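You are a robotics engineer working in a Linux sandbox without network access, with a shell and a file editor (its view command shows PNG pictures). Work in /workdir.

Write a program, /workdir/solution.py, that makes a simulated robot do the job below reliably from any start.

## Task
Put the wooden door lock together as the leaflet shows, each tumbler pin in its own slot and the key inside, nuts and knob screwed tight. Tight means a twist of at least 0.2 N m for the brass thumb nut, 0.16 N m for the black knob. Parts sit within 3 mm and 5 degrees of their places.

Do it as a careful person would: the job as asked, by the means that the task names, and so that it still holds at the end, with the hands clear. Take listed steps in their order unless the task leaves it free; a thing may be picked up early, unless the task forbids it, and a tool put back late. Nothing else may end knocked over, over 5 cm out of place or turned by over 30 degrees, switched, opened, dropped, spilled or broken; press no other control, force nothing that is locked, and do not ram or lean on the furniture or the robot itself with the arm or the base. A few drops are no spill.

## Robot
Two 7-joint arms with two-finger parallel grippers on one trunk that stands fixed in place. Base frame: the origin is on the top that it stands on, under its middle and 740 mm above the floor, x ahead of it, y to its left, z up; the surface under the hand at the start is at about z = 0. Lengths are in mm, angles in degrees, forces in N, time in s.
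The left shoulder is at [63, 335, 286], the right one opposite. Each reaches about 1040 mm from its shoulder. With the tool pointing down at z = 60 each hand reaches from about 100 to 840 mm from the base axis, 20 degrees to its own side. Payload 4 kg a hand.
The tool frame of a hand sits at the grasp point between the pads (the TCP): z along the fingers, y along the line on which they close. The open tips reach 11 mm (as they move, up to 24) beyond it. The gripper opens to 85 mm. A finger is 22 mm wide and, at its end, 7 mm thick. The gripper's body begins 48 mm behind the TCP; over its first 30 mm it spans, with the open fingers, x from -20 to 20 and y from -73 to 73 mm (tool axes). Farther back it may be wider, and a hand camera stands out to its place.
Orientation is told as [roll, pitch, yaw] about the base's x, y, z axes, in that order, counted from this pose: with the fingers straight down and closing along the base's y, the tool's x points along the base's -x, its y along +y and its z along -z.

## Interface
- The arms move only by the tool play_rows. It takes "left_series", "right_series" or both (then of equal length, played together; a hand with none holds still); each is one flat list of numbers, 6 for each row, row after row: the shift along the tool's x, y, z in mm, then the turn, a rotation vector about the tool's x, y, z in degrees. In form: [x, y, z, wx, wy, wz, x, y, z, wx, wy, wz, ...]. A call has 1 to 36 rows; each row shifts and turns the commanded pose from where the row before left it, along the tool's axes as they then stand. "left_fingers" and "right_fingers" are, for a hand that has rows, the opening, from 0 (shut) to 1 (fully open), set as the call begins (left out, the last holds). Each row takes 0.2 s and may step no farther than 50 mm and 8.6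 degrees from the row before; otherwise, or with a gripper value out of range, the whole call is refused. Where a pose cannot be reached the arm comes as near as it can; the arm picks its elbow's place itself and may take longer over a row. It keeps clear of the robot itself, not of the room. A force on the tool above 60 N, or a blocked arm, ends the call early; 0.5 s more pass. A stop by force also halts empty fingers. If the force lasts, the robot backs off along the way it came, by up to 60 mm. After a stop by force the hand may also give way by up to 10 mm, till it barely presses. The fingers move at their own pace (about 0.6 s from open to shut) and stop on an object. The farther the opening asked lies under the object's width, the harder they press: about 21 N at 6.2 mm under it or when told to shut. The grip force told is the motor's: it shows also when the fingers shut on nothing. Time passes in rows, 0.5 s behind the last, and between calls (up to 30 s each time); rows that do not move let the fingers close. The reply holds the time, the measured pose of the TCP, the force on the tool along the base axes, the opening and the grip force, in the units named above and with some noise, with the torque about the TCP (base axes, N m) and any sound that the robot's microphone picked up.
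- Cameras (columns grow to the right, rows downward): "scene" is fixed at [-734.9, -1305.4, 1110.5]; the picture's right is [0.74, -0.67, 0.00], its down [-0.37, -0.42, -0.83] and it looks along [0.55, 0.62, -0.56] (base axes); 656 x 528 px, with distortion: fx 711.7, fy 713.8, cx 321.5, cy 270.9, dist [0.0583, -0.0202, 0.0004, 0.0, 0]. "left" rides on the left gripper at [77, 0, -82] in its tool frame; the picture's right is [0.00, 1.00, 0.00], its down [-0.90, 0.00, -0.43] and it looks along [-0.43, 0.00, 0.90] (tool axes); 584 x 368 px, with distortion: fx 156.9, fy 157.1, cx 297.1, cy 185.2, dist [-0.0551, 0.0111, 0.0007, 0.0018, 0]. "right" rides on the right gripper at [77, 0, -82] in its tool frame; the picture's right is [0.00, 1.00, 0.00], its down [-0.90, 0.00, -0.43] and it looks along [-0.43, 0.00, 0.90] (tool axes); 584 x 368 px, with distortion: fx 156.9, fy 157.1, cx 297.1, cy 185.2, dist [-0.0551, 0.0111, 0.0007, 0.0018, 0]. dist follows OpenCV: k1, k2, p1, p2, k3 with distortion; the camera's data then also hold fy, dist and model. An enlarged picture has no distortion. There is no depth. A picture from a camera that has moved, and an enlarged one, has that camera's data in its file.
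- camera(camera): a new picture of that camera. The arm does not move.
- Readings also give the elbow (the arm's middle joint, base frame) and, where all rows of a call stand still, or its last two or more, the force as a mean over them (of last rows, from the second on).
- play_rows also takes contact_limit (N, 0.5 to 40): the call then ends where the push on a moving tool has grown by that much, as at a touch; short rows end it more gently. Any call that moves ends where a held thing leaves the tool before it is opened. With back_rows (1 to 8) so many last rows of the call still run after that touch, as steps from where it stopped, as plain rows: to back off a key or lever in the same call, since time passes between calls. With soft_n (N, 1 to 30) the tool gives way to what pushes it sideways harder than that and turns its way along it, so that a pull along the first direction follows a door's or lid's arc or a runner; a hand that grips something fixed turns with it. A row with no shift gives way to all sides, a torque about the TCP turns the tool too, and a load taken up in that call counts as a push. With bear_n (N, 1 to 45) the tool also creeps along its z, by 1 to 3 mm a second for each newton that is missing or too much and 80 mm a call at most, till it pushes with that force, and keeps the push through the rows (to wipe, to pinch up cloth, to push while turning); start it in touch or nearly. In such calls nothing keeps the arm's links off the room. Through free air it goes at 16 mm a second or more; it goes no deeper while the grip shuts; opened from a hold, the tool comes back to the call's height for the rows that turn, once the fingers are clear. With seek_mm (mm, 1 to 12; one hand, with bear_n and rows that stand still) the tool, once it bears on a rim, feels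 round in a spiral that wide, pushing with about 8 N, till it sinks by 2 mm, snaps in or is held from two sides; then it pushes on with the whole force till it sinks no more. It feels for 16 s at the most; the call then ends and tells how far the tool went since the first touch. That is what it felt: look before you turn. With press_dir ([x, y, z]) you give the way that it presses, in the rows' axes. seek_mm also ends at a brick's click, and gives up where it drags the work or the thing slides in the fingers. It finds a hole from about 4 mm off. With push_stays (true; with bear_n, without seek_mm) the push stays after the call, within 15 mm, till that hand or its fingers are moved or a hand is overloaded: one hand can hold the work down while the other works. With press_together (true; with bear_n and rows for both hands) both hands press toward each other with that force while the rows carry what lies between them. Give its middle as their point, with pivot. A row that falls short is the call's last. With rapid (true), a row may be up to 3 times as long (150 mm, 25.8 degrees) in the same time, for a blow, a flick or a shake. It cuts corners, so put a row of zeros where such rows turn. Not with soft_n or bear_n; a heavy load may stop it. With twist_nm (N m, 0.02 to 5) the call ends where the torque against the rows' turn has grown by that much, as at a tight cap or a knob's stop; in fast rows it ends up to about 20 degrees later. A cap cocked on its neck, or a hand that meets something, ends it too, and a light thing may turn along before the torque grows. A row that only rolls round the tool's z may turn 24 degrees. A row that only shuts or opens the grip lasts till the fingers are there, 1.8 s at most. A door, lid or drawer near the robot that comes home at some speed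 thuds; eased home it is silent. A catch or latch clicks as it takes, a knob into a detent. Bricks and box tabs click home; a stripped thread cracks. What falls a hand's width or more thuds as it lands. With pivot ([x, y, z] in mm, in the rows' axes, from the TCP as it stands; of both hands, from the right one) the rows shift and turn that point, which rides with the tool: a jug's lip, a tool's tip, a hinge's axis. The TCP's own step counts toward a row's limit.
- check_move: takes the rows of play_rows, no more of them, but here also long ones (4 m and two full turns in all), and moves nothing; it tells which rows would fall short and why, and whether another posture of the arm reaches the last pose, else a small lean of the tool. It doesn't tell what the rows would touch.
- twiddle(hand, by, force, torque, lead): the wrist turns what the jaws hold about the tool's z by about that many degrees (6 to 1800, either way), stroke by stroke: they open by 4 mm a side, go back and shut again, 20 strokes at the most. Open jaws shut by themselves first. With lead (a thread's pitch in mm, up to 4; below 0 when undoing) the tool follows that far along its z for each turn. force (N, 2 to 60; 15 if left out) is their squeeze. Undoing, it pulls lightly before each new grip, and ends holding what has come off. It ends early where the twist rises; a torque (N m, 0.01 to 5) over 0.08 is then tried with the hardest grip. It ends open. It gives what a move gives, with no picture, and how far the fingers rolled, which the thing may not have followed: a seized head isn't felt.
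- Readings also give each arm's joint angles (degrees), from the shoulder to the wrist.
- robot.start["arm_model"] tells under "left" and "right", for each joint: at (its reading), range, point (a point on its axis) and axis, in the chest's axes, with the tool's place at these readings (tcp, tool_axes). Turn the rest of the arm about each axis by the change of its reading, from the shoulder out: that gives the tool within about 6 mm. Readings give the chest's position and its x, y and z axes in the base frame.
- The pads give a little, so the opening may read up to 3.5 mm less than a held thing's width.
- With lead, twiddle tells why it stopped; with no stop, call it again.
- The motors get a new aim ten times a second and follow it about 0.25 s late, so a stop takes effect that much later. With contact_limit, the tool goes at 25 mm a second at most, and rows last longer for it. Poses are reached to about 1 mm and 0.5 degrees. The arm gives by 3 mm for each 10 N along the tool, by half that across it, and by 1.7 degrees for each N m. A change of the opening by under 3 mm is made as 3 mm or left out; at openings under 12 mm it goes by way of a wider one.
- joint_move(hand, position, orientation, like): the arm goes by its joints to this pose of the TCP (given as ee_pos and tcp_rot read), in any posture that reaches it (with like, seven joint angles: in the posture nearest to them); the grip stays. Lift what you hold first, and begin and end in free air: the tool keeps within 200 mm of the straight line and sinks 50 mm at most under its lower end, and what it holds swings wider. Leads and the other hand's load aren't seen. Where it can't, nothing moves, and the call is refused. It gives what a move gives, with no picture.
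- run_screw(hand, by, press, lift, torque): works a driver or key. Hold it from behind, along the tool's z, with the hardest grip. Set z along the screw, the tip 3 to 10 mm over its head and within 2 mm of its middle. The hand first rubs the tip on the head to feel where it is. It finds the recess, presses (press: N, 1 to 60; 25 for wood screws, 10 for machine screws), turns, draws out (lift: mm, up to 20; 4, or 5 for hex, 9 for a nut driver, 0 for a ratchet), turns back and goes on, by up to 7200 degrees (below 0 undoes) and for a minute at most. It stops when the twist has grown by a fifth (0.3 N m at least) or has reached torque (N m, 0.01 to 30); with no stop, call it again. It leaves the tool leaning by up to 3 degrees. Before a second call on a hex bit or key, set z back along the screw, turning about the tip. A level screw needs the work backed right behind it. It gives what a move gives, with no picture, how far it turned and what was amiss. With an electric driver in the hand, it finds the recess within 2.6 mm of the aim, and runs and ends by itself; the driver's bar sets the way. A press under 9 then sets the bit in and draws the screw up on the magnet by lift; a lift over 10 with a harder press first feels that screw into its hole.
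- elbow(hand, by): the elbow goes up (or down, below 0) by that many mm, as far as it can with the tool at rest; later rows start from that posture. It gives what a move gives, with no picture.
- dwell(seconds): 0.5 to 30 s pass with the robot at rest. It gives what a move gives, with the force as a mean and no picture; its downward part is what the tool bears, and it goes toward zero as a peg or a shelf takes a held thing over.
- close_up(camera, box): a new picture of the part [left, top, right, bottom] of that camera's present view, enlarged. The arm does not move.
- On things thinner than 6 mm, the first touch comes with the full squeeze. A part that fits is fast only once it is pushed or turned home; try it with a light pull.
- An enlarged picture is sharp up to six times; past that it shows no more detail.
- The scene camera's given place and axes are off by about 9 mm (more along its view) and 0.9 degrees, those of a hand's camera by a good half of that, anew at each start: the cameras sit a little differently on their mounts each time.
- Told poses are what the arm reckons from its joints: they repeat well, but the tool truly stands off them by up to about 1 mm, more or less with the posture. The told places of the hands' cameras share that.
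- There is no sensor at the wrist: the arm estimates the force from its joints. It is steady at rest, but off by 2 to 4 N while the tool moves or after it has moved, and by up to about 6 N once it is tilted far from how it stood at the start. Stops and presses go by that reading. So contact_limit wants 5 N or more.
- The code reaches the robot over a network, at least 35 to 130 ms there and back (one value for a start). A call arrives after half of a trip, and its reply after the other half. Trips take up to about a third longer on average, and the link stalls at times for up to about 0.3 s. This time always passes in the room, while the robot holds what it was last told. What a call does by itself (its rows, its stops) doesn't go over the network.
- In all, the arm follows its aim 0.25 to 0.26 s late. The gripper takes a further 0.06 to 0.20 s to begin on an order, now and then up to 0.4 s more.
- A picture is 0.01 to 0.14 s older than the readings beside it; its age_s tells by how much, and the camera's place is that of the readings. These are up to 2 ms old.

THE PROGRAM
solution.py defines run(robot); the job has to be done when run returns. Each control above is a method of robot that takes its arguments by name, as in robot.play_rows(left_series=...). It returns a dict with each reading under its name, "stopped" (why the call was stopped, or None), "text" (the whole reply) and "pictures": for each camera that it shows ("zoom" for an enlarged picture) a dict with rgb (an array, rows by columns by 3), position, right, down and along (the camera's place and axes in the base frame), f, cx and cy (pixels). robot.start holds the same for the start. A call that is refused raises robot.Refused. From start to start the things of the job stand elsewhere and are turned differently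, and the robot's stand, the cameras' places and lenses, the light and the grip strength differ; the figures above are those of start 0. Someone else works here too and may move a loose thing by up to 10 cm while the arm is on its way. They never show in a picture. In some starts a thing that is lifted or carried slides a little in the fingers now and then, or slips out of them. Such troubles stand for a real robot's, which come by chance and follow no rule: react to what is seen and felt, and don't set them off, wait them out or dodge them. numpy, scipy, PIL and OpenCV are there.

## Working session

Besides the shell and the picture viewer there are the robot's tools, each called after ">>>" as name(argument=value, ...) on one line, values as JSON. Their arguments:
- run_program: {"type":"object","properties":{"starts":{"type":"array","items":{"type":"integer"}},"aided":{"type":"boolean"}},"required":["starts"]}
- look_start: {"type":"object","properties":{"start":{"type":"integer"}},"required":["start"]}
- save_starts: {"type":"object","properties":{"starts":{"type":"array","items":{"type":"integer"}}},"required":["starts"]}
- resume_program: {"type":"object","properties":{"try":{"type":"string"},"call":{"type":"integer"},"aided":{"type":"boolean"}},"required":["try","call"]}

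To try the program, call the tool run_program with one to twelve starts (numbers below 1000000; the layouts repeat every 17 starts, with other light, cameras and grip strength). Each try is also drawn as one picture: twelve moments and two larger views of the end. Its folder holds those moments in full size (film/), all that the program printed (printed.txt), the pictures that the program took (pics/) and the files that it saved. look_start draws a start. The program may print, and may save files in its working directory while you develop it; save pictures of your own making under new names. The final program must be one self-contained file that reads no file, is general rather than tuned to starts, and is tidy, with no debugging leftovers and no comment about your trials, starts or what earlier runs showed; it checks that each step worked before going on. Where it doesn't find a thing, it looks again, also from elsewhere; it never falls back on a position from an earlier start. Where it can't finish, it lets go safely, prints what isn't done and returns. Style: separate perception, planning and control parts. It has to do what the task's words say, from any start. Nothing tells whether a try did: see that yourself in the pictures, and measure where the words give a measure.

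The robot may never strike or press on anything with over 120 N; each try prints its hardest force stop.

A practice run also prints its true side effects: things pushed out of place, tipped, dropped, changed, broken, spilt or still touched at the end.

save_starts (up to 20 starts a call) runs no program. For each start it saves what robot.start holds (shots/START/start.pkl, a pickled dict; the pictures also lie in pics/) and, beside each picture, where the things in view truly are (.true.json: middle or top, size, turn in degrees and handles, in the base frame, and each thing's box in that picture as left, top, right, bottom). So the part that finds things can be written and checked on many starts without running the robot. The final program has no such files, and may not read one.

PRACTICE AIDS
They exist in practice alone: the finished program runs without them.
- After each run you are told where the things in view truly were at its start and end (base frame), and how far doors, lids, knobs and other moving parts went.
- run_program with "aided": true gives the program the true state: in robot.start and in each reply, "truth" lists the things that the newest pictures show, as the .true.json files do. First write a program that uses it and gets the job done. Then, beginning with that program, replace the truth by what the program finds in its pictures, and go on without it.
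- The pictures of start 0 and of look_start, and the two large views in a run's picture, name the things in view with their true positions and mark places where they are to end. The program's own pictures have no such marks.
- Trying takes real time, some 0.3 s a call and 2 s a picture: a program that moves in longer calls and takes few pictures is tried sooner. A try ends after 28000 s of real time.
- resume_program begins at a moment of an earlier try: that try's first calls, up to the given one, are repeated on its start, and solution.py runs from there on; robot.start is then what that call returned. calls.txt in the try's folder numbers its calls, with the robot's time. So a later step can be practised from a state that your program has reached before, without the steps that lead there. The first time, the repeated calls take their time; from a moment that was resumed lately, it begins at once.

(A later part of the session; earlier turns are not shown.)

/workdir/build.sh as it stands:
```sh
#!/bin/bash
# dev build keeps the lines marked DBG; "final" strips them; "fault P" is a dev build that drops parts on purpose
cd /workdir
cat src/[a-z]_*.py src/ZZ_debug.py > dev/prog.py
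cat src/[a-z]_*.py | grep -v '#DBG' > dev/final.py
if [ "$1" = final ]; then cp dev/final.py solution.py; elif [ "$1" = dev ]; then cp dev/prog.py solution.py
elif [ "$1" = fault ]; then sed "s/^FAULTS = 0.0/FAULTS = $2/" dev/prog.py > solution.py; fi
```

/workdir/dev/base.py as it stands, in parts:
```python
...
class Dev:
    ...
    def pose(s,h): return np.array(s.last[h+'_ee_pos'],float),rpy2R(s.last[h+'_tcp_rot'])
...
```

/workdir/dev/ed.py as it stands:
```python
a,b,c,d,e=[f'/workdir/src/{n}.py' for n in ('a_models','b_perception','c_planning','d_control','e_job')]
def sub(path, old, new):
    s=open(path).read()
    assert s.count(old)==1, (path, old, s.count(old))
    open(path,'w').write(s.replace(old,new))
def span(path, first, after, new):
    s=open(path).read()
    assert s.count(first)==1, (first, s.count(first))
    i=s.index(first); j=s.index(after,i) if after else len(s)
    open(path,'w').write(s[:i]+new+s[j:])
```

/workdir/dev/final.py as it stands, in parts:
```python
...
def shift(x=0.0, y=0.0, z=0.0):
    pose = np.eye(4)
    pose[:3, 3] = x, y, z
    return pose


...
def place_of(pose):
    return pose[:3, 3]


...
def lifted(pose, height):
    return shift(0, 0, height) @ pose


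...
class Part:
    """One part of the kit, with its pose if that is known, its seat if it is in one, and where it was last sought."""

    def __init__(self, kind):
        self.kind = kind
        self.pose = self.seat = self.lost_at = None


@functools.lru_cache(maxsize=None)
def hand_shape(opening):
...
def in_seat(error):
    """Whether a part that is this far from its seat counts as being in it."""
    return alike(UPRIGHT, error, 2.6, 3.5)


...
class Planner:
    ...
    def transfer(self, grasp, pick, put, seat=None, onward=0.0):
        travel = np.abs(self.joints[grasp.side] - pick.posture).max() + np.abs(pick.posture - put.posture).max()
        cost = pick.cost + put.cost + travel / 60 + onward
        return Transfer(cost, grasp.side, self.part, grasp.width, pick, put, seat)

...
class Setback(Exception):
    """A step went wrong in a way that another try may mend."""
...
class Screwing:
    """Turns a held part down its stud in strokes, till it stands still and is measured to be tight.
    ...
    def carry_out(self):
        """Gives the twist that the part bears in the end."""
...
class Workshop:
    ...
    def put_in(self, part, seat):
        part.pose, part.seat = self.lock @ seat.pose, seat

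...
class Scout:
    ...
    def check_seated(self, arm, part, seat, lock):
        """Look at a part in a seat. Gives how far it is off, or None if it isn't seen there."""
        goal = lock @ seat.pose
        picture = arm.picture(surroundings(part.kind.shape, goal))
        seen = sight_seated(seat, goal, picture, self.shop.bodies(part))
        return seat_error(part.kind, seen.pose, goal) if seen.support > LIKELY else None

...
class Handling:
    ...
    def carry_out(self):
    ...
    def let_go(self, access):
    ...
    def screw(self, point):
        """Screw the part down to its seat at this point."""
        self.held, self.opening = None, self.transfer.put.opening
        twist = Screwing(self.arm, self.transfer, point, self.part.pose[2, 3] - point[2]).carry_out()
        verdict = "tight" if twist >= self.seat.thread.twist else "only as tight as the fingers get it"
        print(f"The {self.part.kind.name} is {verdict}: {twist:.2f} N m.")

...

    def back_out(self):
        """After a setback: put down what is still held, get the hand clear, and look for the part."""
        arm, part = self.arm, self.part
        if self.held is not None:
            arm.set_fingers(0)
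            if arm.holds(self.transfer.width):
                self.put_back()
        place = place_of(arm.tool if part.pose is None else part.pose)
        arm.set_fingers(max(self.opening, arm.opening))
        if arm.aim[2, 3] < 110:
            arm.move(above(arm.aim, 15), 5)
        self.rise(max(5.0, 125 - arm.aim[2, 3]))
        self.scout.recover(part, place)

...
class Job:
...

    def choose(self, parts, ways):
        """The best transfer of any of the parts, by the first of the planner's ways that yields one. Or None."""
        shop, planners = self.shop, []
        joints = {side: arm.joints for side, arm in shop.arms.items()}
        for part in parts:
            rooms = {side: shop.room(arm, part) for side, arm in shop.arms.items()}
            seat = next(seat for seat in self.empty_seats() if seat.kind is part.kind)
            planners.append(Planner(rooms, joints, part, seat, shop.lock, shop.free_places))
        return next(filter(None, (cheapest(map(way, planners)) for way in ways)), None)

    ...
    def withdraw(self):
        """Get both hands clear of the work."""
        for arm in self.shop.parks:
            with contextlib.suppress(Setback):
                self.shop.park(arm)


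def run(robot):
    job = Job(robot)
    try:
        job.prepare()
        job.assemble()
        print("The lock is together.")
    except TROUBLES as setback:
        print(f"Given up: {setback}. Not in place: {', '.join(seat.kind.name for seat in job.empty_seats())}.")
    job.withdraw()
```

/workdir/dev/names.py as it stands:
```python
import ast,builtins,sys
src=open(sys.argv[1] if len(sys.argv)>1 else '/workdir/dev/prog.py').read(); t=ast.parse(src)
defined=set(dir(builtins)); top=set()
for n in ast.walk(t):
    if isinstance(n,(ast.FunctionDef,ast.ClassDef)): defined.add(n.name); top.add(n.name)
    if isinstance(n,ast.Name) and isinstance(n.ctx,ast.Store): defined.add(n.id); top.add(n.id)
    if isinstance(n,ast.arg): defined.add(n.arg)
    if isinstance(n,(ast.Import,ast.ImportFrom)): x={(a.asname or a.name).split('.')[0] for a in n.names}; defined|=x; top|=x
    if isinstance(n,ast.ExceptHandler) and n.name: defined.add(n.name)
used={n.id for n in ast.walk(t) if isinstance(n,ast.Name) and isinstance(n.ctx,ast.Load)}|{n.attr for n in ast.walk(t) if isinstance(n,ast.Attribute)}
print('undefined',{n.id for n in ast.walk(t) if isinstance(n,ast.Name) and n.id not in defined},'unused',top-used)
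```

```bash
cd /workdir && sed -n 346,690p src/b_perception.py
```

```text
        warp = np.c_[scale * np.eye(2), (1 - scale) * ((eye - self.low) / self.cell)[1::-1]]
        flags = cv2.INTER_LINEAR | cv2.WARP_INVERSE_MAP
        return cv2.warpAffine(np.float32(image), warp, image.shape[1::-1], flags=flags)

    def gaps(self, axes, known):
        """How far each cell is from the bench and from the known things close to it."""
        gap = np.tile(np.float32(axes[2]), (*self.size[:2], 1))
        for shape, pose in known:
            block = tuple(slice(*np.searchsorted(axis, (ends.min() - 8, ends.max() + 8)))
                          for axis, ends in zip(axes, carry(pose, shape.corners).T))
            cells = grid(*(axis[span] for axis, span in zip(axes, block)))
            gap[block] = np.minimum(gap[block], shape.distance(carry(inv(pose), cells)).reshape(gap[block].shape))
        return gap

    def agreement(self, height):
        """How alike the stands' pictures are in their detail, when all they show is taken to be at this height."""
        def nearby(image):
            return cv2.GaussianBlur(image.sum(2), (0, 0), 1.3)

        details = []
        for eye, (_, colours, shown) in zip(self.eyes, self.layers):
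            colours, shown = self.seen_at(height, eye, colours), self.seen_at(height, eye, shown)
            details.append((colours - cv2.GaussianBlur(colours, (0, 0), 1.5), cv2.erode(shown, np.ones((7, 7)))))
        pairs = [(2 * nearby(a * b) / (nearby(a * a + b * b) + 3e-4) - 0.3, shown_a * shown_b)
                 for (a, shown_a), (b, shown_b) in itertools.combinations(details, 2)]
        return sum(match * shown for match, shown in pairs) / (1 + sum(shown for _, shown in pairs))

    def bulk(self, turns, places):
        """How much evidence lies on the part's upper faces, less its share that is sunk into known things."""
        points, normals = self.shape.facets
        cells = (turns @ points + np.float32(places - self.low)[..., None]) / np.float32(self.cell[:, None]) + 0.5
        cells = np.ravel_multi_index(tuple(np.int32(cells).swapaxes(0, 1)), self.size, "clip")
        upward = np.maximum(turns[:, 2] @ normals, 0)
        return (upward * self.evidence.take(cells) - 0.3 * self.filled.take(cells)).mean(1)

    def outline(self, turns, places, blur):
        """How well the part's edges lie on those that each stand shows."""
        (sides, dashes), scores = self.shape.aspects, []
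        for eye, edges in zip(self.eyes, self.edges[blur]):
            rays = np.float32(places - eye)
            rays = turns @ dashes[(np.einsum("ni,nij->nj", -rays, turns) @ sides).argmax(1)] + rays[..., None]
            flat = rays[:, :2] / rays[:, 2:] * np.float32((self.LEVEL - eye[2]) / self.cell[0])
            starts, ends = np.split(flat, 2, axis=2)
            cells = np.int32(starts + np.float32((eye - self.low) / self.cell + 0.5)[:2, None])
            found = edges.take(np.ravel_multi_index(tuple(cells.swapaxes(0, 1)), edges.shape, "clip"))
            x, y = (ends - starts).swapaxes(0, 1)
            scores.append(((found.real * (y * y - x * x) - 2 * found.imag * x * y) / (x * x + y * y + 1e-6)).mean(1))
        return np.mean(scores, 0)

    def scores(self, turns, places, blur=None):
        """The poses' worth: by their bulk alone, or with their outlines against edges that are so much blurred.

        A pose that is more than a quarter turn from every way to rest is worth nothing."""
        lots = list(zip(batches(turns, BATCH), batches(places, BATCH)))
        worth = np.concatenate([self.bulk(*lot) for lot in lots])
        if blur is not None:
            worth = np.maximum(worth, 1e-4) ** 0.35 * np.concatenate([self.outline(*lot, blur) for lot in lots])
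        return worth * ((turns[:, 2] @ self.ups).max(1) > -0.1)

    def scattered(self, count):
        """Chance poses that each lay an upper face of the part on some evidence."""
        points, normals = self.shape.facets
        turns = np.float32(Rotation.random(3 * count).as_matrix())
        turns = turns[np.ptp(turns[:, 2] @ self.shape.corners.T, axis=1) < 115][:count]
        odds = np.maximum(gaussian_filter(self.evidence, (3, 3, 0)), 1e-9).ravel().astype(float) ** 3
        cells = np.transpose(np.unravel_index(RANDOM.choice(len(odds), len(turns), p=odds / odds.sum()), self.size))
        upper = (RANDOM.random((len(turns), points.shape[1])) * (turns[:, 2] @ normals > 0.4)).argmax(1)
        return turns, self.low + self.cell * cells - np.einsum("nij,jn->ni", turns, points[:, upper])

    def bettered(self, turns, places, step, blur, leaps):
        """For each pose, the best of it and eleven variants about a step away, and its score.

        With leaps, some variants are rolled, flipped or slid lengthwise."""
        half, count = (self.shape.high - self.shape.low) / 2, len(turns)
        lengthwise, levers = np.eye(3)[half.argmax()], np.sqrt(half @ half - half ** 2)
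        changes = RANDOM.normal(size=(count, 12, 6)) * (RANDOM.random((count, 12, 6)) < 0.45)
        changes *= step * np.r_[np.sqrt(half / half.min()), 1 / levers]
        changes[:, 0] = 0
        if leaps:
            changes[:, 1:3, 3:] = lengthwise * RANDOM.uniform(-np.pi, np.pi, (count, 2, 1))
            changes[:, 3, 3:] = np.pi * np.eye(3)[RANDOM.integers(3, size=count)]
            changes[:, 4:6] = np.r_[lengthwise, 0, 0, 0] * RANDOM.normal(size=(count, 2, 1)) * half.max() / 4
        changes, turns = changes.reshape(-1, 6), turns.repeat(12, 0)
        places = places.repeat(12, 0) + np.einsum("nij,nj->ni", turns, changes[:, :3])
        turns = turns @ np.float32(Rotation.from_rotvec(changes[:, 3:]).as_matrix())
        scores = self.scores(turns, places, blur)
        best = 12 * np.arange(count) + scores.reshape(-1, 12).argmax(1)
        return turns[best], places[best], scores[best]

    def search(self, count):
        """The likeliest poses: chance poses, bettered step by step, and at last the best ones turned every way up."""
        turns, places = map(np.concatenate, zip(*(self.scattered(10000) for _ in range(5))))
        scores = self.scores(turns, places)
        stages = [(step, None, False) for step in np.geomspace(8, 4, 5)]
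        stages += [(step, 1.5 if step > 1.8 else 0.5, True) for step in np.geomspace(4, 1, 30)]
        for stage, size in zip(stages, np.geomspace(1500, 150, len(stages))):
            kept = spread_out(places, scores, int(size))
            turns, places, scores = self.bettered(turns[kept], places[kept], *stage)
        best = np.argsort(-scores)[:12]
        turns = np.r_[turns, (turns[best, None] @ self.QUARTER_TURNS).reshape(-1, 3, 3)]
        places = np.r_[places, places[best].repeat(len(self.QUARTER_TURNS), 0)]
        for step in np.geomspace(3, 0.7, 20):
            turns, places, scores = self.bettered(turns, places, step, 1.5 if step > 1.8 else 0.5, False)
        leads = []
        for i in np.argsort(-scores):
            pose = from_twist(np.r_[places[i], Rotation.from_matrix(turns[i]).as_rotvec(degrees=True)])
            pose = pose @ shift(*-self.shape.middle)
            if len(leads) < count and not any(same_lie(self.shape, pose, lead) for lead in leads):
                leads.append(pose)
        return leads


def spread_out(places, scores, count):
    """The indices of the best scores, where each counts for less the more better ones lie close to it."""
    squares = np.int32(places[:, :2] / 25 + RANDOM.random(2)) @ (1000, 1)
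    order = np.lexsort((-scores, squares))
    rivals = np.arange(len(order)) - np.searchsorted(squares[order], squares[order])
    return order[np.argsort(-scores[order] / (12 + rivals))[:count]]


def same_lie(shape, a, b):
    """Whether two poses put a shape in about the same place. A round one may be turned about its axis."""
    if len(shape.boxes):
        return alike(a, b, 5, 12)
    return norm(place_of(a) - place_of(b)) < 5 and a[:3, 2] @ b[:3, 2] > 0.98


def bench_colour(plans):
    return np.median([colour for plan in plans for colour in plan.bench.values()], 0)


def tint_match(kind, pose, picture, bench):
    """1 if a part at this pose has its kind's colour in the picture, down to 0 if it has not."""
    pixels = picture.project(carry(pose, kind.shape.core))
    colour = np.median(colour_of(sample(picture.tone, pixels[None])[0]), 0) - bench
    return float(np.clip(1.8 - tint_misfit(colour, kind.tint), 0, 1))


def judge(kind, guess, plan, covers):
    """A part fitted to the nearest pictures of a plan; a wrong colour lessens its support."""
    core = carry(guess, kind.shape.core)
    shares = {picture: picture.shows(core, covers).mean() for picture in plan.bench}
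    pictures = [picture for picture, share in shares.items() if share > max(0.3, 0.7 * max(shares.values()))]
    pictures = sorted(pictures, key=lambda picture: -picture.scale(place_of(guess)))[:3]
    if not pictures:
        return None
    spread = RESTING if on_bench(kind, guess) else UNBOUND
    sightings = [fit(kind.shape, guess, [picture], spread, (4, 2, 1, 0.6), covers, shift(*core.mean(0)))
                 for picture in pictures]
    support = np.mean(sorted(sighting.support for sighting in sightings)[-2:])
    match = max(tint_match(kind, seen.pose, picture, plan.bench[picture]) for seen, picture in zip(sightings, pictures))
    return Sighting(best_of(sightings).pose, support * match)


def find_parts(kind, plan, others, rests, count):
    """Sightings of a part that lies on the bench as one of the rests, clear of the other things, the best first."""
    found = []
    for rest in rests:
        core = carry(rest, kind.shape.core)
        heights = core[np.hypot(*core[:, :2].T) < 9][:, 2]
        _, colours, shown = plan.layer(np.round((heights.max() + 2.5) / 3) * 3)
        allowed = cv2.dilate((shown & (tint_misfit(colours, kind.tint) < 1.3)).astype(np.uint8), np.ones((3, 3))) > 0
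        places = plan.places[allowed.ravel()] + heights.mean() * Z
        allowed[allowed] = np.min([shape.distance(carry(inv(pose), places)) for shape, pose in others], 0) > 3
        turns = 360 if lean(rest) > 45 else 0 if kind.turns == ROUND else 360 / len(kind.turns)
        for guess, _ in plan.search(kind.shape, rest, count, allowed, turns):
            seen = judge(kind, guess, plan, plan.covers + others)
            if seen and abs(gap_to(kind, seen.pose, others)) < 7:
                found.append(seen)
                if seen.support > BEYOND_DOUBT:
                    break
    return sorted(found, key=lambda sighting: -sighting.support)


def find_anyhow(kind, stands, place, half, covers, leads):
    """Sightings from several stands of a part that may lie any way up and on anything, the best first."""
    pictures = list(itertools.chain(*stands))
    guesses = [*leads, *Relief(kind, stands, place, half, covers).search(24)]
    found = [sight_jointly(kind, guess, pictures, covers) for guess in guesses]
    return sorted(found, key=lambda sighting: -sighting.support)


def sight_jointly(kind, guess, pictures, covers):
    """A part fitted to all the pictures that show it. It counts for less if it floats, and not if it is sunk."""
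    core = carry(guess, kind.shape.core)
    pictures = [picture for picture in pictures if picture.shows(core, covers).mean() > 0.15]
    if not pictures:
        return Sighting(guess, 0.0)
    pose, support = fit(kind.shape, guess, pictures, UNBOUND, (3, 1.5, 0.7), covers, shift(*core.mean(0)))
    return Sighting(pose, support * np.interp(gap_to(kind, pose, covers), (-6, -3, 3, 6), (0, 1, 1, 0.9)))


def gap_to(kind, pose, things):
    """How far a part at this pose is from touching the bench or one of the things; below zero if it is sunk in."""
    points = carry(pose, kind.shape.skin)
    return min(points[:, 2].min(), *(shape.distance(carry(inv(at), points)).min() for shape, at in things))


def on_bench(kind, pose):
    """Whether a part at this pose lies on the bench in one of its ways to rest."""
    return any(frame[2, 2] > 0.998 and abs(frame[2, 3]) < 2.5 for frame in pose @ inv(kind.rests))


def fallen(kind, pose):
    """The pose of a part that has come down from this pose into its nearest way to rest."""
    rest = max(kind.rests, key=lambda rest: rest[2, :3] @ pose[2, :3])
    return levelled(pose @ inv(rest)) @ rest


def settled(kind, pose):
    """The pose, made exact if the part lies on the bench in one of its ways to rest."""
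    if kind.turns == ROUND and lean(pose) > 25:
        pose = pose @ spin(Z, np.degrees(np.arctan2(-pose[2, 1], -pose[2, 0])))
    return fallen(kind, pose) if on_bench(kind, pose) else pose


def sight_loose(kind, guess, picture, covers):
    """A part near a guessed pose: at the same height and slant, or else tipped a little."""
    middle = shift(*carry(guess, kind.shape.core).mean(0))
    best = resting = fit(kind.shape, guess, [picture], RESTING, (6, 3, 1.5, 0.7), covers, middle)
    swing = min(22.0, 900 / kind.shape.radius / 2)
    for roll, pitch in grid((0, -swing, swing), (0, -swing, swing)):
        if best.support > (CLEAR if best is resting else 0.9):
            break
        start = middle @ spin((roll, pitch, 0), 1.0) @ inv(middle) @ guess
        seen = fit(kind.shape, start, [picture], UNBOUND, (8, 5, 3, 1.5, 0.7), covers, middle)
        if seen.support > max(best.support, resting.support + 0.12) and abs(gap_to(kind, seen.pose, covers)) < 3.5:
            best = seen
    if best is not resting:
        flat = fit(kind.shape, fallen(kind, best.pose), [picture], RESTING, (4, 2, 1, 0.7), covers, middle)
        if flat.support > best.support - 0.12 and gap_to(kind, flat.pose, covers) > -3.5:
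            return flat
    return best


def in_seat(error):
    """Whether a part that is this far from its seat counts as being in it."""
    return alike(UPRIGHT, error, 2.6, 3.5)


def in_place(seat, pose, lock):
    """Whether a part at this pose fills a seat that has no thread."""
    return not seat.thread and in_seat(seat_error(seat.kind, pose, lock @ seat.pose))


def on_stud(seat, pose, lock):
    """Whether a part at this pose is on the thread of this seat."""
    error = seat_error(seat.kind, pose, lock @ seat.pose)
    depth = seat.rim - seat.pose[2, 3]
    return bool(seat.thread) and error[2, 3] < depth - 2 and alike(UPRIGHT, lifted(error, -error[2, 3]), 8, 12)


def seat_error(kind, pose, goal):
    """A part's pose in its seat's frame, with the turn taken out that leaves it looking the same."""
    error = inv(goal) @ pose
    turns = [-heading(error)] if kind.turns == ROUND else kind.turns
    return max((error @ spin(Z, turn) for turn in turns), key=np.trace)


def surroundings(shape, pose, margin=12.0):
    """The corners of a box round a part."""
    return carry(pose, grid(*zip(shape.low - margin, shape.high + margin)))


def sight_seated(seat, goal, picture, covers):
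    """A part in its seat, whose pose is `goal`, or on its way down the thread."""
    best = fit(seat.kind.shape, goal, [picture], FIXED, (3, 2, 1, 0.6), covers)
    for height in (0, 3, 6) if seat.thread else ():
        seen = fit(seat.kind.shape, lifted(goal, height), [picture], THREADED, (3, 2, 1, 0.6), covers)
        best = seen if height == 0 or seen.support > best.support + 0.05 else best
    return best


def sight_held(kind, guess, pictures, covers):
    """A part between the fingers, where it may have slid or swung from the guessed pose."""
    pads = pictures[0].tool @ shift(0, 0, 18)
    best = fit(kind.shape, guess, pictures, UNMOVED, (1.5, 0.8, 0.5), covers, pads)
    for x, z, swing in grid((0, -4, 4), (0, 4), (0, -6, 6)):
        if best.support > 0.93 or (best.support > 0.8 and (x or z or swing)):
            break
        start = pads @ shift(x, 0, z) @ spin(Y, swing) @ inv(pads) @ guess
        slid = fit(kind.shape, start, pictures, SLID, (3, 1.5, 0.8, 0.5), covers, pads)
        best = slid if slid.support > best.support + 0.06 else best
    return best


def find_lock(pictures):
    """The best sighting of the lock's base within the arms' reach."""
    plan = PlanView(pictures, np.eye(4), (100, -700), (900, 700), 5.0)
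    guesses = [lead.pose for lead in plan.search(LOCK, np.eye(4), 10, plan.layer(30.0)[2])]
    guesses += [guess @ spin(Z, 180) for guess in guesses[:4]]
    return best_of(fit(LOCK, guess, pictures, (30, 30, 6, 0.5, 0.5, 30), (8, 5, 3, 2)) for guess in guesses)


def find_leaflet(pictures, lock):
    """The pose of the leaflet's face: a pale sheet that stands behind the lock. None if there is none."""
    rim = [(x, 0, 0, 1) for x in spaced(-200, 200, 25)]
    rim += [(210 * side, y, -side, 0) for side in (1, -1) for y in spaced(10, 160, 15)]
    rim = np.array(rim, float)
    pairs = np.stack([np.c_[rim[:, :2] + way * 7 * rim[:, 2:], np.zeros(len(rim))] for way in (1, -1)])
    places = grid(np.arange(-400, 401, 8.0), np.arange(130, 420, 6.0), [0.0]) @ lock[:3, :3].T
    best, best_score = None, 0.2 * len(rim)
    for yaw in range(-14, 15, 2):
        face = lock @ spin(Z, yaw) @ LEAFLET_LEAN
        score = np.zeros(len(places))
        for picture in pictures:
            pixels = picture.project(places[:, None] + carry(face, pairs.reshape(-1, 3)))
            inside, outside = np.split(sample(picture.tone.min(2), pixels), 2, axis=1)
            framed = np.logical_and(*np.split(((pixels > 0) & (pixels < picture.lens.size)).all(2), 2, axis=1))
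            score += (framed * np.clip((inside - outside) / 40, -1, 1)).sum(1) / len(pictures)
        if score.max() > best_score:
            best, best_score = shift(*places[score.argmax()]) @ face, score.max()
    return best


def sight_leaflet(guess, pictures):
    """The leaflet's face more exactly, near a guessed pose."""
    seen = fit(SHEET, guess, pictures, (30, 30, 2, 1, 0.3, 10), (14, 8, 4, 2, 1), frame=guess @ inv(LEAFLET_LEAN))
    return levelled(seen.pose) @ LEAFLET_LEAN if seen.support > LIKELY else guess


def solve_mount(camera, views):
    """The camera's place on the tool and the lock's pose that best explain (picture, lock as seen) pairs."""
    marks = grid([-130, 0, 130], [-80, 0, 80], [15, 50])
    seen = [carry(inv(picture.eye) @ lock, marks) for picture, lock in views]
    first = views[0][1]
    level = shift(*first[:2, 3]) @ spin(Z, heading(first))
    spread = np.array([6, 6, 6, 0.7, 0.7, 0.7, 30, 30, 0.2, 0.03, 0.03, 10])

    def unpack(values):
        return camera.told_mount @ from_twist(values[:6]), level @ from_twist(values[6:])

    def misfits(values):
        mount, lock = unpack(values)
        local = [carry(inv(picture.tool @ mount) @ lock, marks) for picture, _ in views]
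        return np.array([a[:, :2] - b[:, :2] * a[:, 2:] / b[:, 2:] for a, b in zip(local, seen)])

    return unpack(least_squares(lambda v: np.r_[misfits(v).ravel(), v / spread], np.zeros(12), x_scale=spread).x)
```

```bash
cd /workdir/dev && python - <<'EOF'
from ed import *
sub(a,'''    """One part of the kit, with its pose if that is known, its seat if it is in one, and where it was last sought."""

    def __init__(self, kind):
        self.kind = kind
        self.pose = self.seat = self.lost_at = None
''','''    """One part of the kit, with its pose if that is known, its seat if it is in one, and where it was last sought.

    `twist` is what it was last gauged to bear on its thread."""

    def __init__(self, kind):
        self.kind, self.twist = kind, 0.0
        self.pose = self.seat = self.lost_at = None
''')
span(e,'''        twist = Screwing(self.arm, self.transfer, point''','''    def back_out(self):''','''        self.part.twist = Screwing(self.arm, self.transfer, point, self.part.pose[2, 3] - point[2]).carry_out()
        print(f"The {self.part.kind.name} bears a twist of {self.part.twist:.2f} N m.")

    def finish(self, lock, again=False):
        """Screw the part tight if it has a thread, let go of it and see that it sits.

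        A screwed part that is barely tight, or seems to stand a little high, is left to be taken anew, but once."""
        part, seat = self.part, self.seat
        if seat.thread:
            part.pose = part.pose if self.held is None else self.arm.tool @ self.held
            lock = shift(*(place_of(part.pose) - place_of(lock @ seat.pose))[:2]) @ lock
            self.screw(place_of(lock @ seat.pose))
        self.let_go(self.transfer.put)
        part.pose = lock @ seat.pose
        error = self.scout.check_seated(self.arm, part, seat, lock)
        if error is None or not (seat.thread or in_seat(error)):
            raise Setback(f"the {part.kind.name} doesn't sit")
        doubtful = seat.thread and (error[2, 3] > 1.2 or part.twist < Screwing.SAFETY * seat.thread.twist)
        if doubtful and (not again or error[2, 3] > 2.6):
            part.pose = lifted(part.pose, max(error[2, 3], 0.0))
        else:
            self.shop.put_in(part, seat)

''')
sub(e,'''    def choose(self, parts, ways):''','''    def slack_parts(self):
        return [part for part in self.shop.parts
                if part.seat and part.seat.thread and part.twist < part.seat.thread.twist]

    def choose(self, parts, ways):''')
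sub(e,'''        print("The lock is together.")
''','''        print("All parts of the lock are in.")
''')
sub(e,'''    job.withdraw()
''','''    for part in job.slack_parts():
        print(f"Not tight enough: the {part.kind.name}, at {part.twist:.2f} N m.")
    job.withdraw()
''')
EOF
cd /workdir && ./build.sh dev && python dev/names.py dev/final.py && awk 'length>120' dev/final.py | wc -l && diff dev/final_046.py dev/final.py
# a practice build in which every screwed part counts as barely tight, to exercise the second grip
sed -i 's/part.twist < Screwing.SAFETY \* seat.thread.twist)/part.twist < 9)/' solution.py && grep -n "part.twist < 9" solution.py
```

```text
undefined set() unused {'run', '_'}
0
377c377,379
<     """One part of the kit, with its pose if that is known, its seat if it is in one, and where it was last sought."""
---
>     """One part of the kit, with its pose if that is known, its seat if it is in one, and where it was last sought.
> 
>     `twist` is what it was last gauged to bear on its thread."""
380c382
<         self.kind = kind
---
>         self.kind, self.twist = kind, 0.0
2372,2374c2374,2375
<         twist = Screwing(self.arm, self.transfer, point, self.part.pose[2, 3] - point[2]).carry_out()
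<         verdict = "tight" if twist >= self.seat.thread.twist else "only as tight as the fingers get it"
<         print(f"The {self.part.kind.name} is {verdict}: {twist:.2f} N m.")
---
>         self.part.twist = Screwing(self.arm, self.transfer, point, self.part.pose[2, 3] - point[2]).carry_out()
>         print(f"The {self.part.kind.name} bears a twist of {self.part.twist:.2f} N m.")
2379c2380
<         A screwed part that seems to stand a little high is left to be turned again, but only once."""
---
>         A screwed part that is barely tight, or seems to stand a little high, is left to be taken anew, but once."""
2390,2391c2391,2393
<         if seat.thread and error[2, 3] > (2.6 if again else 1.2):
<             part.pose = lifted(part.pose, error[2, 3])
---
>         doubtful = seat.thread and (error[2, 3] > 1.2 or part.twist < Screwing.SAFETY * seat.thread.twist)
>         if doubtful and (not again or error[2, 3] > 2.6):
>             part.pose = lifted(part.pose, max(error[2, 3], 0.0))
2433a2436,2439
>     def slack_parts(self):
>         return [part for part in self.shop.parts
>                 if part.seat and part.seat.thread and part.twist < part.seat.thread.twist]
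> 
2512c2518
<         print("The lock is together.")
---
>         print("All parts of the lock are in.")
2514a2521,2522
>     for part in job.slack_parts():
>         print(f"Not tight enough: the {part.kind.name}, at {part.twist:.2f} N m.")
2427:        doubtful = seat.thread and (error[2, 3] > 1.2 or part.twist < 9)
```

>>> run_program(starts=[141,148,151,140], aided=true)

```text
start 141: the program ran to its end; ended at 2401 s after 1682 calls; force stops 0; side effects: none; picture: runs/051_start141/film.png
truly, at the start (base frame, mm): notched sliding bar middle [149.0, 89.0, 18.0], turned 90.0 degrees; red tumbler pin middle [299.0, 38.0, 12.0], turned -176.0 degrees; cream tumbler pin middle [222.0, -42.0, 12.0], turned -23.0 degrees; black tumbler pin middle [384.0, -185.0, 12.0], turned 50.0 degrees; yellow tumbler pin middle [296.0, 134.0, 12.0], turned -24.0 degrees; toothed wooden key middle [379.0, 18.0, 6.0], turned 98.0 degrees; lock front board middle [926.0, -122.0, 15.0], turned -6.0 degrees; brass thumb nut middle [625.0, 109.0, 7.0], turned -5.0 degrees; brass thumb nut middle [896.0, 213.0, 7.0], turned -31.0 degrees; brass thumb nut middle [559.0, 143.0, 7.0], turned -67.0 degrees; brass thumb nut middle [638.0, -153.0, 7.0], turned 159.0 degrees; black knob middle [-12.0, 122.0, 16.0], turned 67.0 degrees; lock leaflet middle [558.0, 312.0, 133.0], turned -2.0 degrees
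truly, at the end (base frame, mm): notched sliding bar middle [603.0, -35.0, 42.0], turned 0.0 degrees; toothed wooden key middle [542.0, 7.0, 42.0], turned 0.0 degrees; lock front board middle [590.0, -4.0, 64.0], turned 0.0 degrees; brass thumb nut middle [678.0, 54.0, 68.0], turned 31.0 degrees; brass thumb nut middle [502.0, -64.0, 69.0], turned -83.0 degrees; brass thumb nut middle [502.0, 54.0, 69.0], turned -94.0 degrees; brass thumb nut middle [678.0, -64.0, 68.0], turned 153.0 degrees; black knob middle [733.0, -34.0, 64.0], turned -38.0 degrees; lock leaflet middle [558.0, 312.0, 133.0], turned -2.0 degrees
Trying again: the right arm was stopped: stopped in row 5 (right hand): the held thing left the tool; the commanded pose is now the measured one.
The nut bears a twist of 0.32 N m.
The nut bears a twist of 0.31 N m.
The nut bears a twist of 0.35 N m.
The nut bears a twist of 0.31 N m.
The nut bears a twist of 0.29 N m.
The nut bears a twist of 0.30 N m.
The nut bears a twist of 0.26 N m.
The nut bears a twist of 0.29 N m.
The knob bears a twist of 0.31 N m.
The knob bears a twist of 0.31 N m.
All parts of the lock are in.

start 148: the program ran to its end; ended at 2440 s after 1743 calls; force stops 0; side effects: none; picture: runs/051_start148/film.png
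truly, at the start (base frame, mm): notched sliding bar middle [418.0, 392.0, 18.0], turned -166.0 degrees; red tumbler pin middle [408.0, 205.0, 12.0], turned -101.0 degrees; cream tumbler pin middle [218.0, 13.0, 12.0], turned -49.0 degrees; black tumbler pin middle [208.0, 250.0, 12.0], turned -28.0 degrees; yellow tumbler pin middle [470.0, -58.0, 12.0], turned -4.0 degrees; toothed wooden key middle [385.0, 99.0, 6.0], turned -4.0 degrees; lock front board middle [279.0, -448.0, 15.0], turned -69.0 degrees; brass thumb nut middle [534.0, -24.0, 7.0], turned 7.0 degrees; brass thumb nut middle [528.0, -138.0, 7.0], turned -69.0 degrees; brass thumb nut middle [516.0, -318.0, 7.0], turned -25.0 degrees; brass thumb nut middle [159.0, -228.0, 7.0], turned -78.0 degrees; black knob middle [610.0, 221.0, 16.0], turned -106.0 degrees; lock leaflet middle [679.0, -141.0, 133.0], turned -91.0 degrees
truly, at the end (base frame, mm): notched sliding bar middle [315.0, -153.0, 42.0], turned -90.0 degrees; toothed wooden key middle [356.0, -91.0, 42.0], turned -90.0 degrees; lock front board middle [345.0, -141.0, 64.0], turned 90.0 degrees; brass thumb nut middle [286.0, -228.0, 69.0], turned -40.0 degrees; brass thumb nut middle [404.0, -52.0, 69.0], turned -65.0 degrees; brass thumb nut middle [404.0, -228.0, 69.0], turned -30.0 degrees; brass thumb nut middle [286.0, -52.0, 69.0], turned -84.0 degrees; black knob middle [314.0, -283.0, 64.0], turned 137.0 degrees; louvre slat middle [320.0, -760.0, 30.0], turned 76.0 degrees
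The nut bears a twist of 0.31 N m.
The nut bears a twist of 0.31 N m.
The nut bears a twist of 0.31 N m.
The nut bears a twist of 0.27 N m.
The nut bears a twist of 0.31 N m.
The nut bears a twist of 0.27 N m.
The nut bears a twist of 0.26 N m.
The nut bears a twist of 0.28 N m.
Trying again: the left arm was stopped: stopped (left hand): the held thing left the tool; the commanded pose is now the measured one.
The knob bears a twist of 0.29 N m.
The knob bears a twist of 0.33 N m.
All parts of the lock are in.

start 151: the program ran to its end; ended at 2464 s after 1750 calls; force stops 0; side effects: none; picture: runs/051_start151/film.png
truly, at the start (base frame, mm): notched sliding bar middle [274.0, 706.0, 18.0], turned -88.0 degrees; red tumbler pin middle [564.0, 598.0, 12.0], turned 176.0 degrees; cream tumbler pin middle [180.0, 613.0, 12.0], turned -9.0 degrees; black tumbler pin middle [362.0, 817.0, 12.0], turned -27.0 degrees; yellow tumbler pin middle [452.0, 856.0, 12.0], turned -137.0 degrees; toothed wooden key middle [386.0, 486.0, 6.0], turned 167.0 degrees; lock front board middle [186.0, 0.0, 15.0], turned -118.0 degrees; brass thumb nut middle [480.0, 312.0, 7.0], turned 110.0 degrees; brass thumb nut middle [484.0, 176.0, 7.0], turned 54.0 degrees; brass thumb nut middle [479.0, 18.0, 7.0], turned 120.0 degrees; brass thumb nut middle [515.0, -48.0, 7.0], turned -134.0 degrees; black knob middle [413.0, 694.0, 16.0], turned 115.0 degrees
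truly, at the end (base frame, mm): notched sliding bar middle [315.0, 246.0, 42.0], turned -90.0 degrees; toothed wooden key middle [358.0, 308.0, 42.0], turned -90.0 degrees; lock front board middle [345.0, 260.0, 64.0], turned -90.0 degrees; brass thumb nut middle [404.0, 348.0, 68.0], turned 92.0 degrees; brass thumb nut middle [404.0, 172.0, 68.0], turned 6.0 degrees; brass thumb nut middle [286.0, 172.0, 68.0], turned 104.0 degrees; brass thumb nut middle [286.0, 348.0, 68.0], turned -119.0 degrees; black knob middle [314.0, 116.0, 64.0], turned 31.0 degrees; louvre slat middle [320.0, -360.0, 30.0], turned 76.0 degrees; louvre slat middle [320.0, -390.0, 30.0], turned 76.0 degrees; louvre slat middle [320.0, -420.0, 30.0], turned 76.0 degrees; louvre slat middle [320.0, -450.0, 30.0], turned 76.0 degrees; corner peg middle [472.0, -369.0, 35.0], turned -90.0 degrees; cover bead middle [345.0, -295.0, 6.0], turned 0.0 degrees; corner peg middle [472.0, -403.0, 35.0], turned -90.0 degrees; louvre slat middle [320.0, -480.0, 30.0], turned 76.0 degrees
Trying again: the left arm was stopped: stopped (left hand): the held thing left the tool; the commanded pose is now the measured one.
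Trying again: the left arm was stopped: stopped (left hand): the held thing left the tool; the commanded pose is now the measured one.
Trying again: the right arm was stopped: stopped in row 5 (right hand): the held thing left the tool; the commanded pose is now the measured one.
The nut bears a twist of 0.45 N m.
The nut bears a twist of 0.46 N m.
The nut bears a twist of 0.43 N m.
The nut bears a twist of 0.46 N m.
The nut bears a twist of 0.47 N m.
The nut bears a twist of 0.42 N m.
The nut bears a twist of 0.45 N m.
The nut bears a twist of 0.44 N m.
Trying again: the left arm was stopped: stopped in row 5 (left hand): the held thing left the tool; the commanded pose is now the measured one.
The knob bears a twist of 0.39 N m.
The knob bears a twist of 0.38 N m.
All parts of the lock are in.

start 140: the program ran to its end; ended at 2368 s after 1606 calls; force stops 0; side effects: none; picture: runs/051_start140/film.png
truly, at the start (base frame, mm): notched sliding bar middle [166.0, 153.0, 18.0], turned 77.0 degrees; red tumbler pin middle [-10.0, -91.0, 12.0], turned 52.0 degrees; cream tumbler pin middle [-108.0, -76.0, 12.0], turned -16.0 degrees; black tumbler pin middle [308.0, 168.0, 12.0], turned 101.0 degrees; yellow tumbler pin middle [247.0, -208.0, 12.0], turned 42.0 degrees; toothed wooden key middle [269.0, -26.0, 6.0], turned 92.0 degrees; lock front board middle [800.0, -50.0, 15.0], turned -125.0 degrees; brass thumb nut middle [449.0, 138.0, 7.0], turned 86.0 degrees; brass thumb nut middle [346.0, 112.0, 7.0], turned 141.0 degrees; brass thumb nut middle [790.0, 133.0, 7.0], turned 99.0 degrees; brass thumb nut middle [508.0, 165.0, 7.0], turned 54.0 degrees; black knob middle [134.0, -112.0, 16.0], turned -133.0 degrees; lock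 leaflet middle [478.0, 331.0, 133.0], turned 0.0 degrees
truly, at the end (base frame, mm): notched sliding bar middle [504.0, -35.0, 42.0], turned 0.0 degrees; toothed wooden key middle [442.0, 7.0, 42.0], turned 0.0 degrees; lock front board middle [490.0, -4.0, 64.0], turned 180.0 degrees; brass thumb nut middle [402.0, 54.0, 68.0], turned 51.0 degrees; brass thumb nut middle [578.0, 54.0, 68.0], turned 126.0 degrees; brass thumb nut middle [402.0, -64.0, 68.0], turned 39.0 degrees; brass thumb nut middle [578.0, -64.0, 68.0], turned 9.0 degrees; black knob middle [634.0, -35.0, 64.0], turned -88.0 degrees; lock leaflet middle [478.0, 331.0, 133.0], turned 0.0 degrees
The nut bears a twist of 0.38 N m.
The nut bears a twist of 0.41 N m.
The nut bears a twist of 0.42 N m.
The nut bears a twist of 0.40 N m.
The nut bears a twist of 0.42 N m.
The nut bears a twist of 0.48 N m.
The nut bears a twist of 0.38 N m.
The nut bears a twist of 0.43 N m.
The knob bears a twist of 0.35 N m.
The knob bears a twist of 0.38 N m.
All parts of the lock are in.
```

```bash
cd /workdir && ./build.sh final && cp solution.py dev/final_052.py && rm -rf dev/src_052 && cp -r src dev/src_052 && python dev/names.py solution.py; grep -cE "DBG|note\(|keep\(|inject|truth|pickle|open\(|twist < 9" solution.py; python -c "import ast;ast.parse(open('solution.py').read())" && tail -24 solution.py
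```

```text
undefined set() unused {'run', '_'}
0
                step_done = all(other.step > seat.step for other in self.empty_seats())
                self.review_due |= step_done and seat.step in self.REVIEWED_STEPS
            except TROUBLES as setback:
                tries[id(seat)] += self.DEAD_END
                print(f"Trying again: {setback}.")

    def withdraw(self):
        """Get both hands clear of the work."""
        for arm in self.shop.parks:
            with contextlib.suppress(Setback):
                self.shop.park(arm)


def run(robot):
    job = Job(robot)
    try:
        job.prepare()
        job.assemble()
        print("All parts of the lock are in.")
    except TROUBLES as setback:
        print(f"Given up: {setback}. Not in place: {', '.join(seat.kind.name for seat in job.empty_seats())}.")
    for part in job.slack_parts():
        print(f"Not tight enough: the {part.kind.name}, at {part.twist:.2f} N m.")
    job.withdraw()
```

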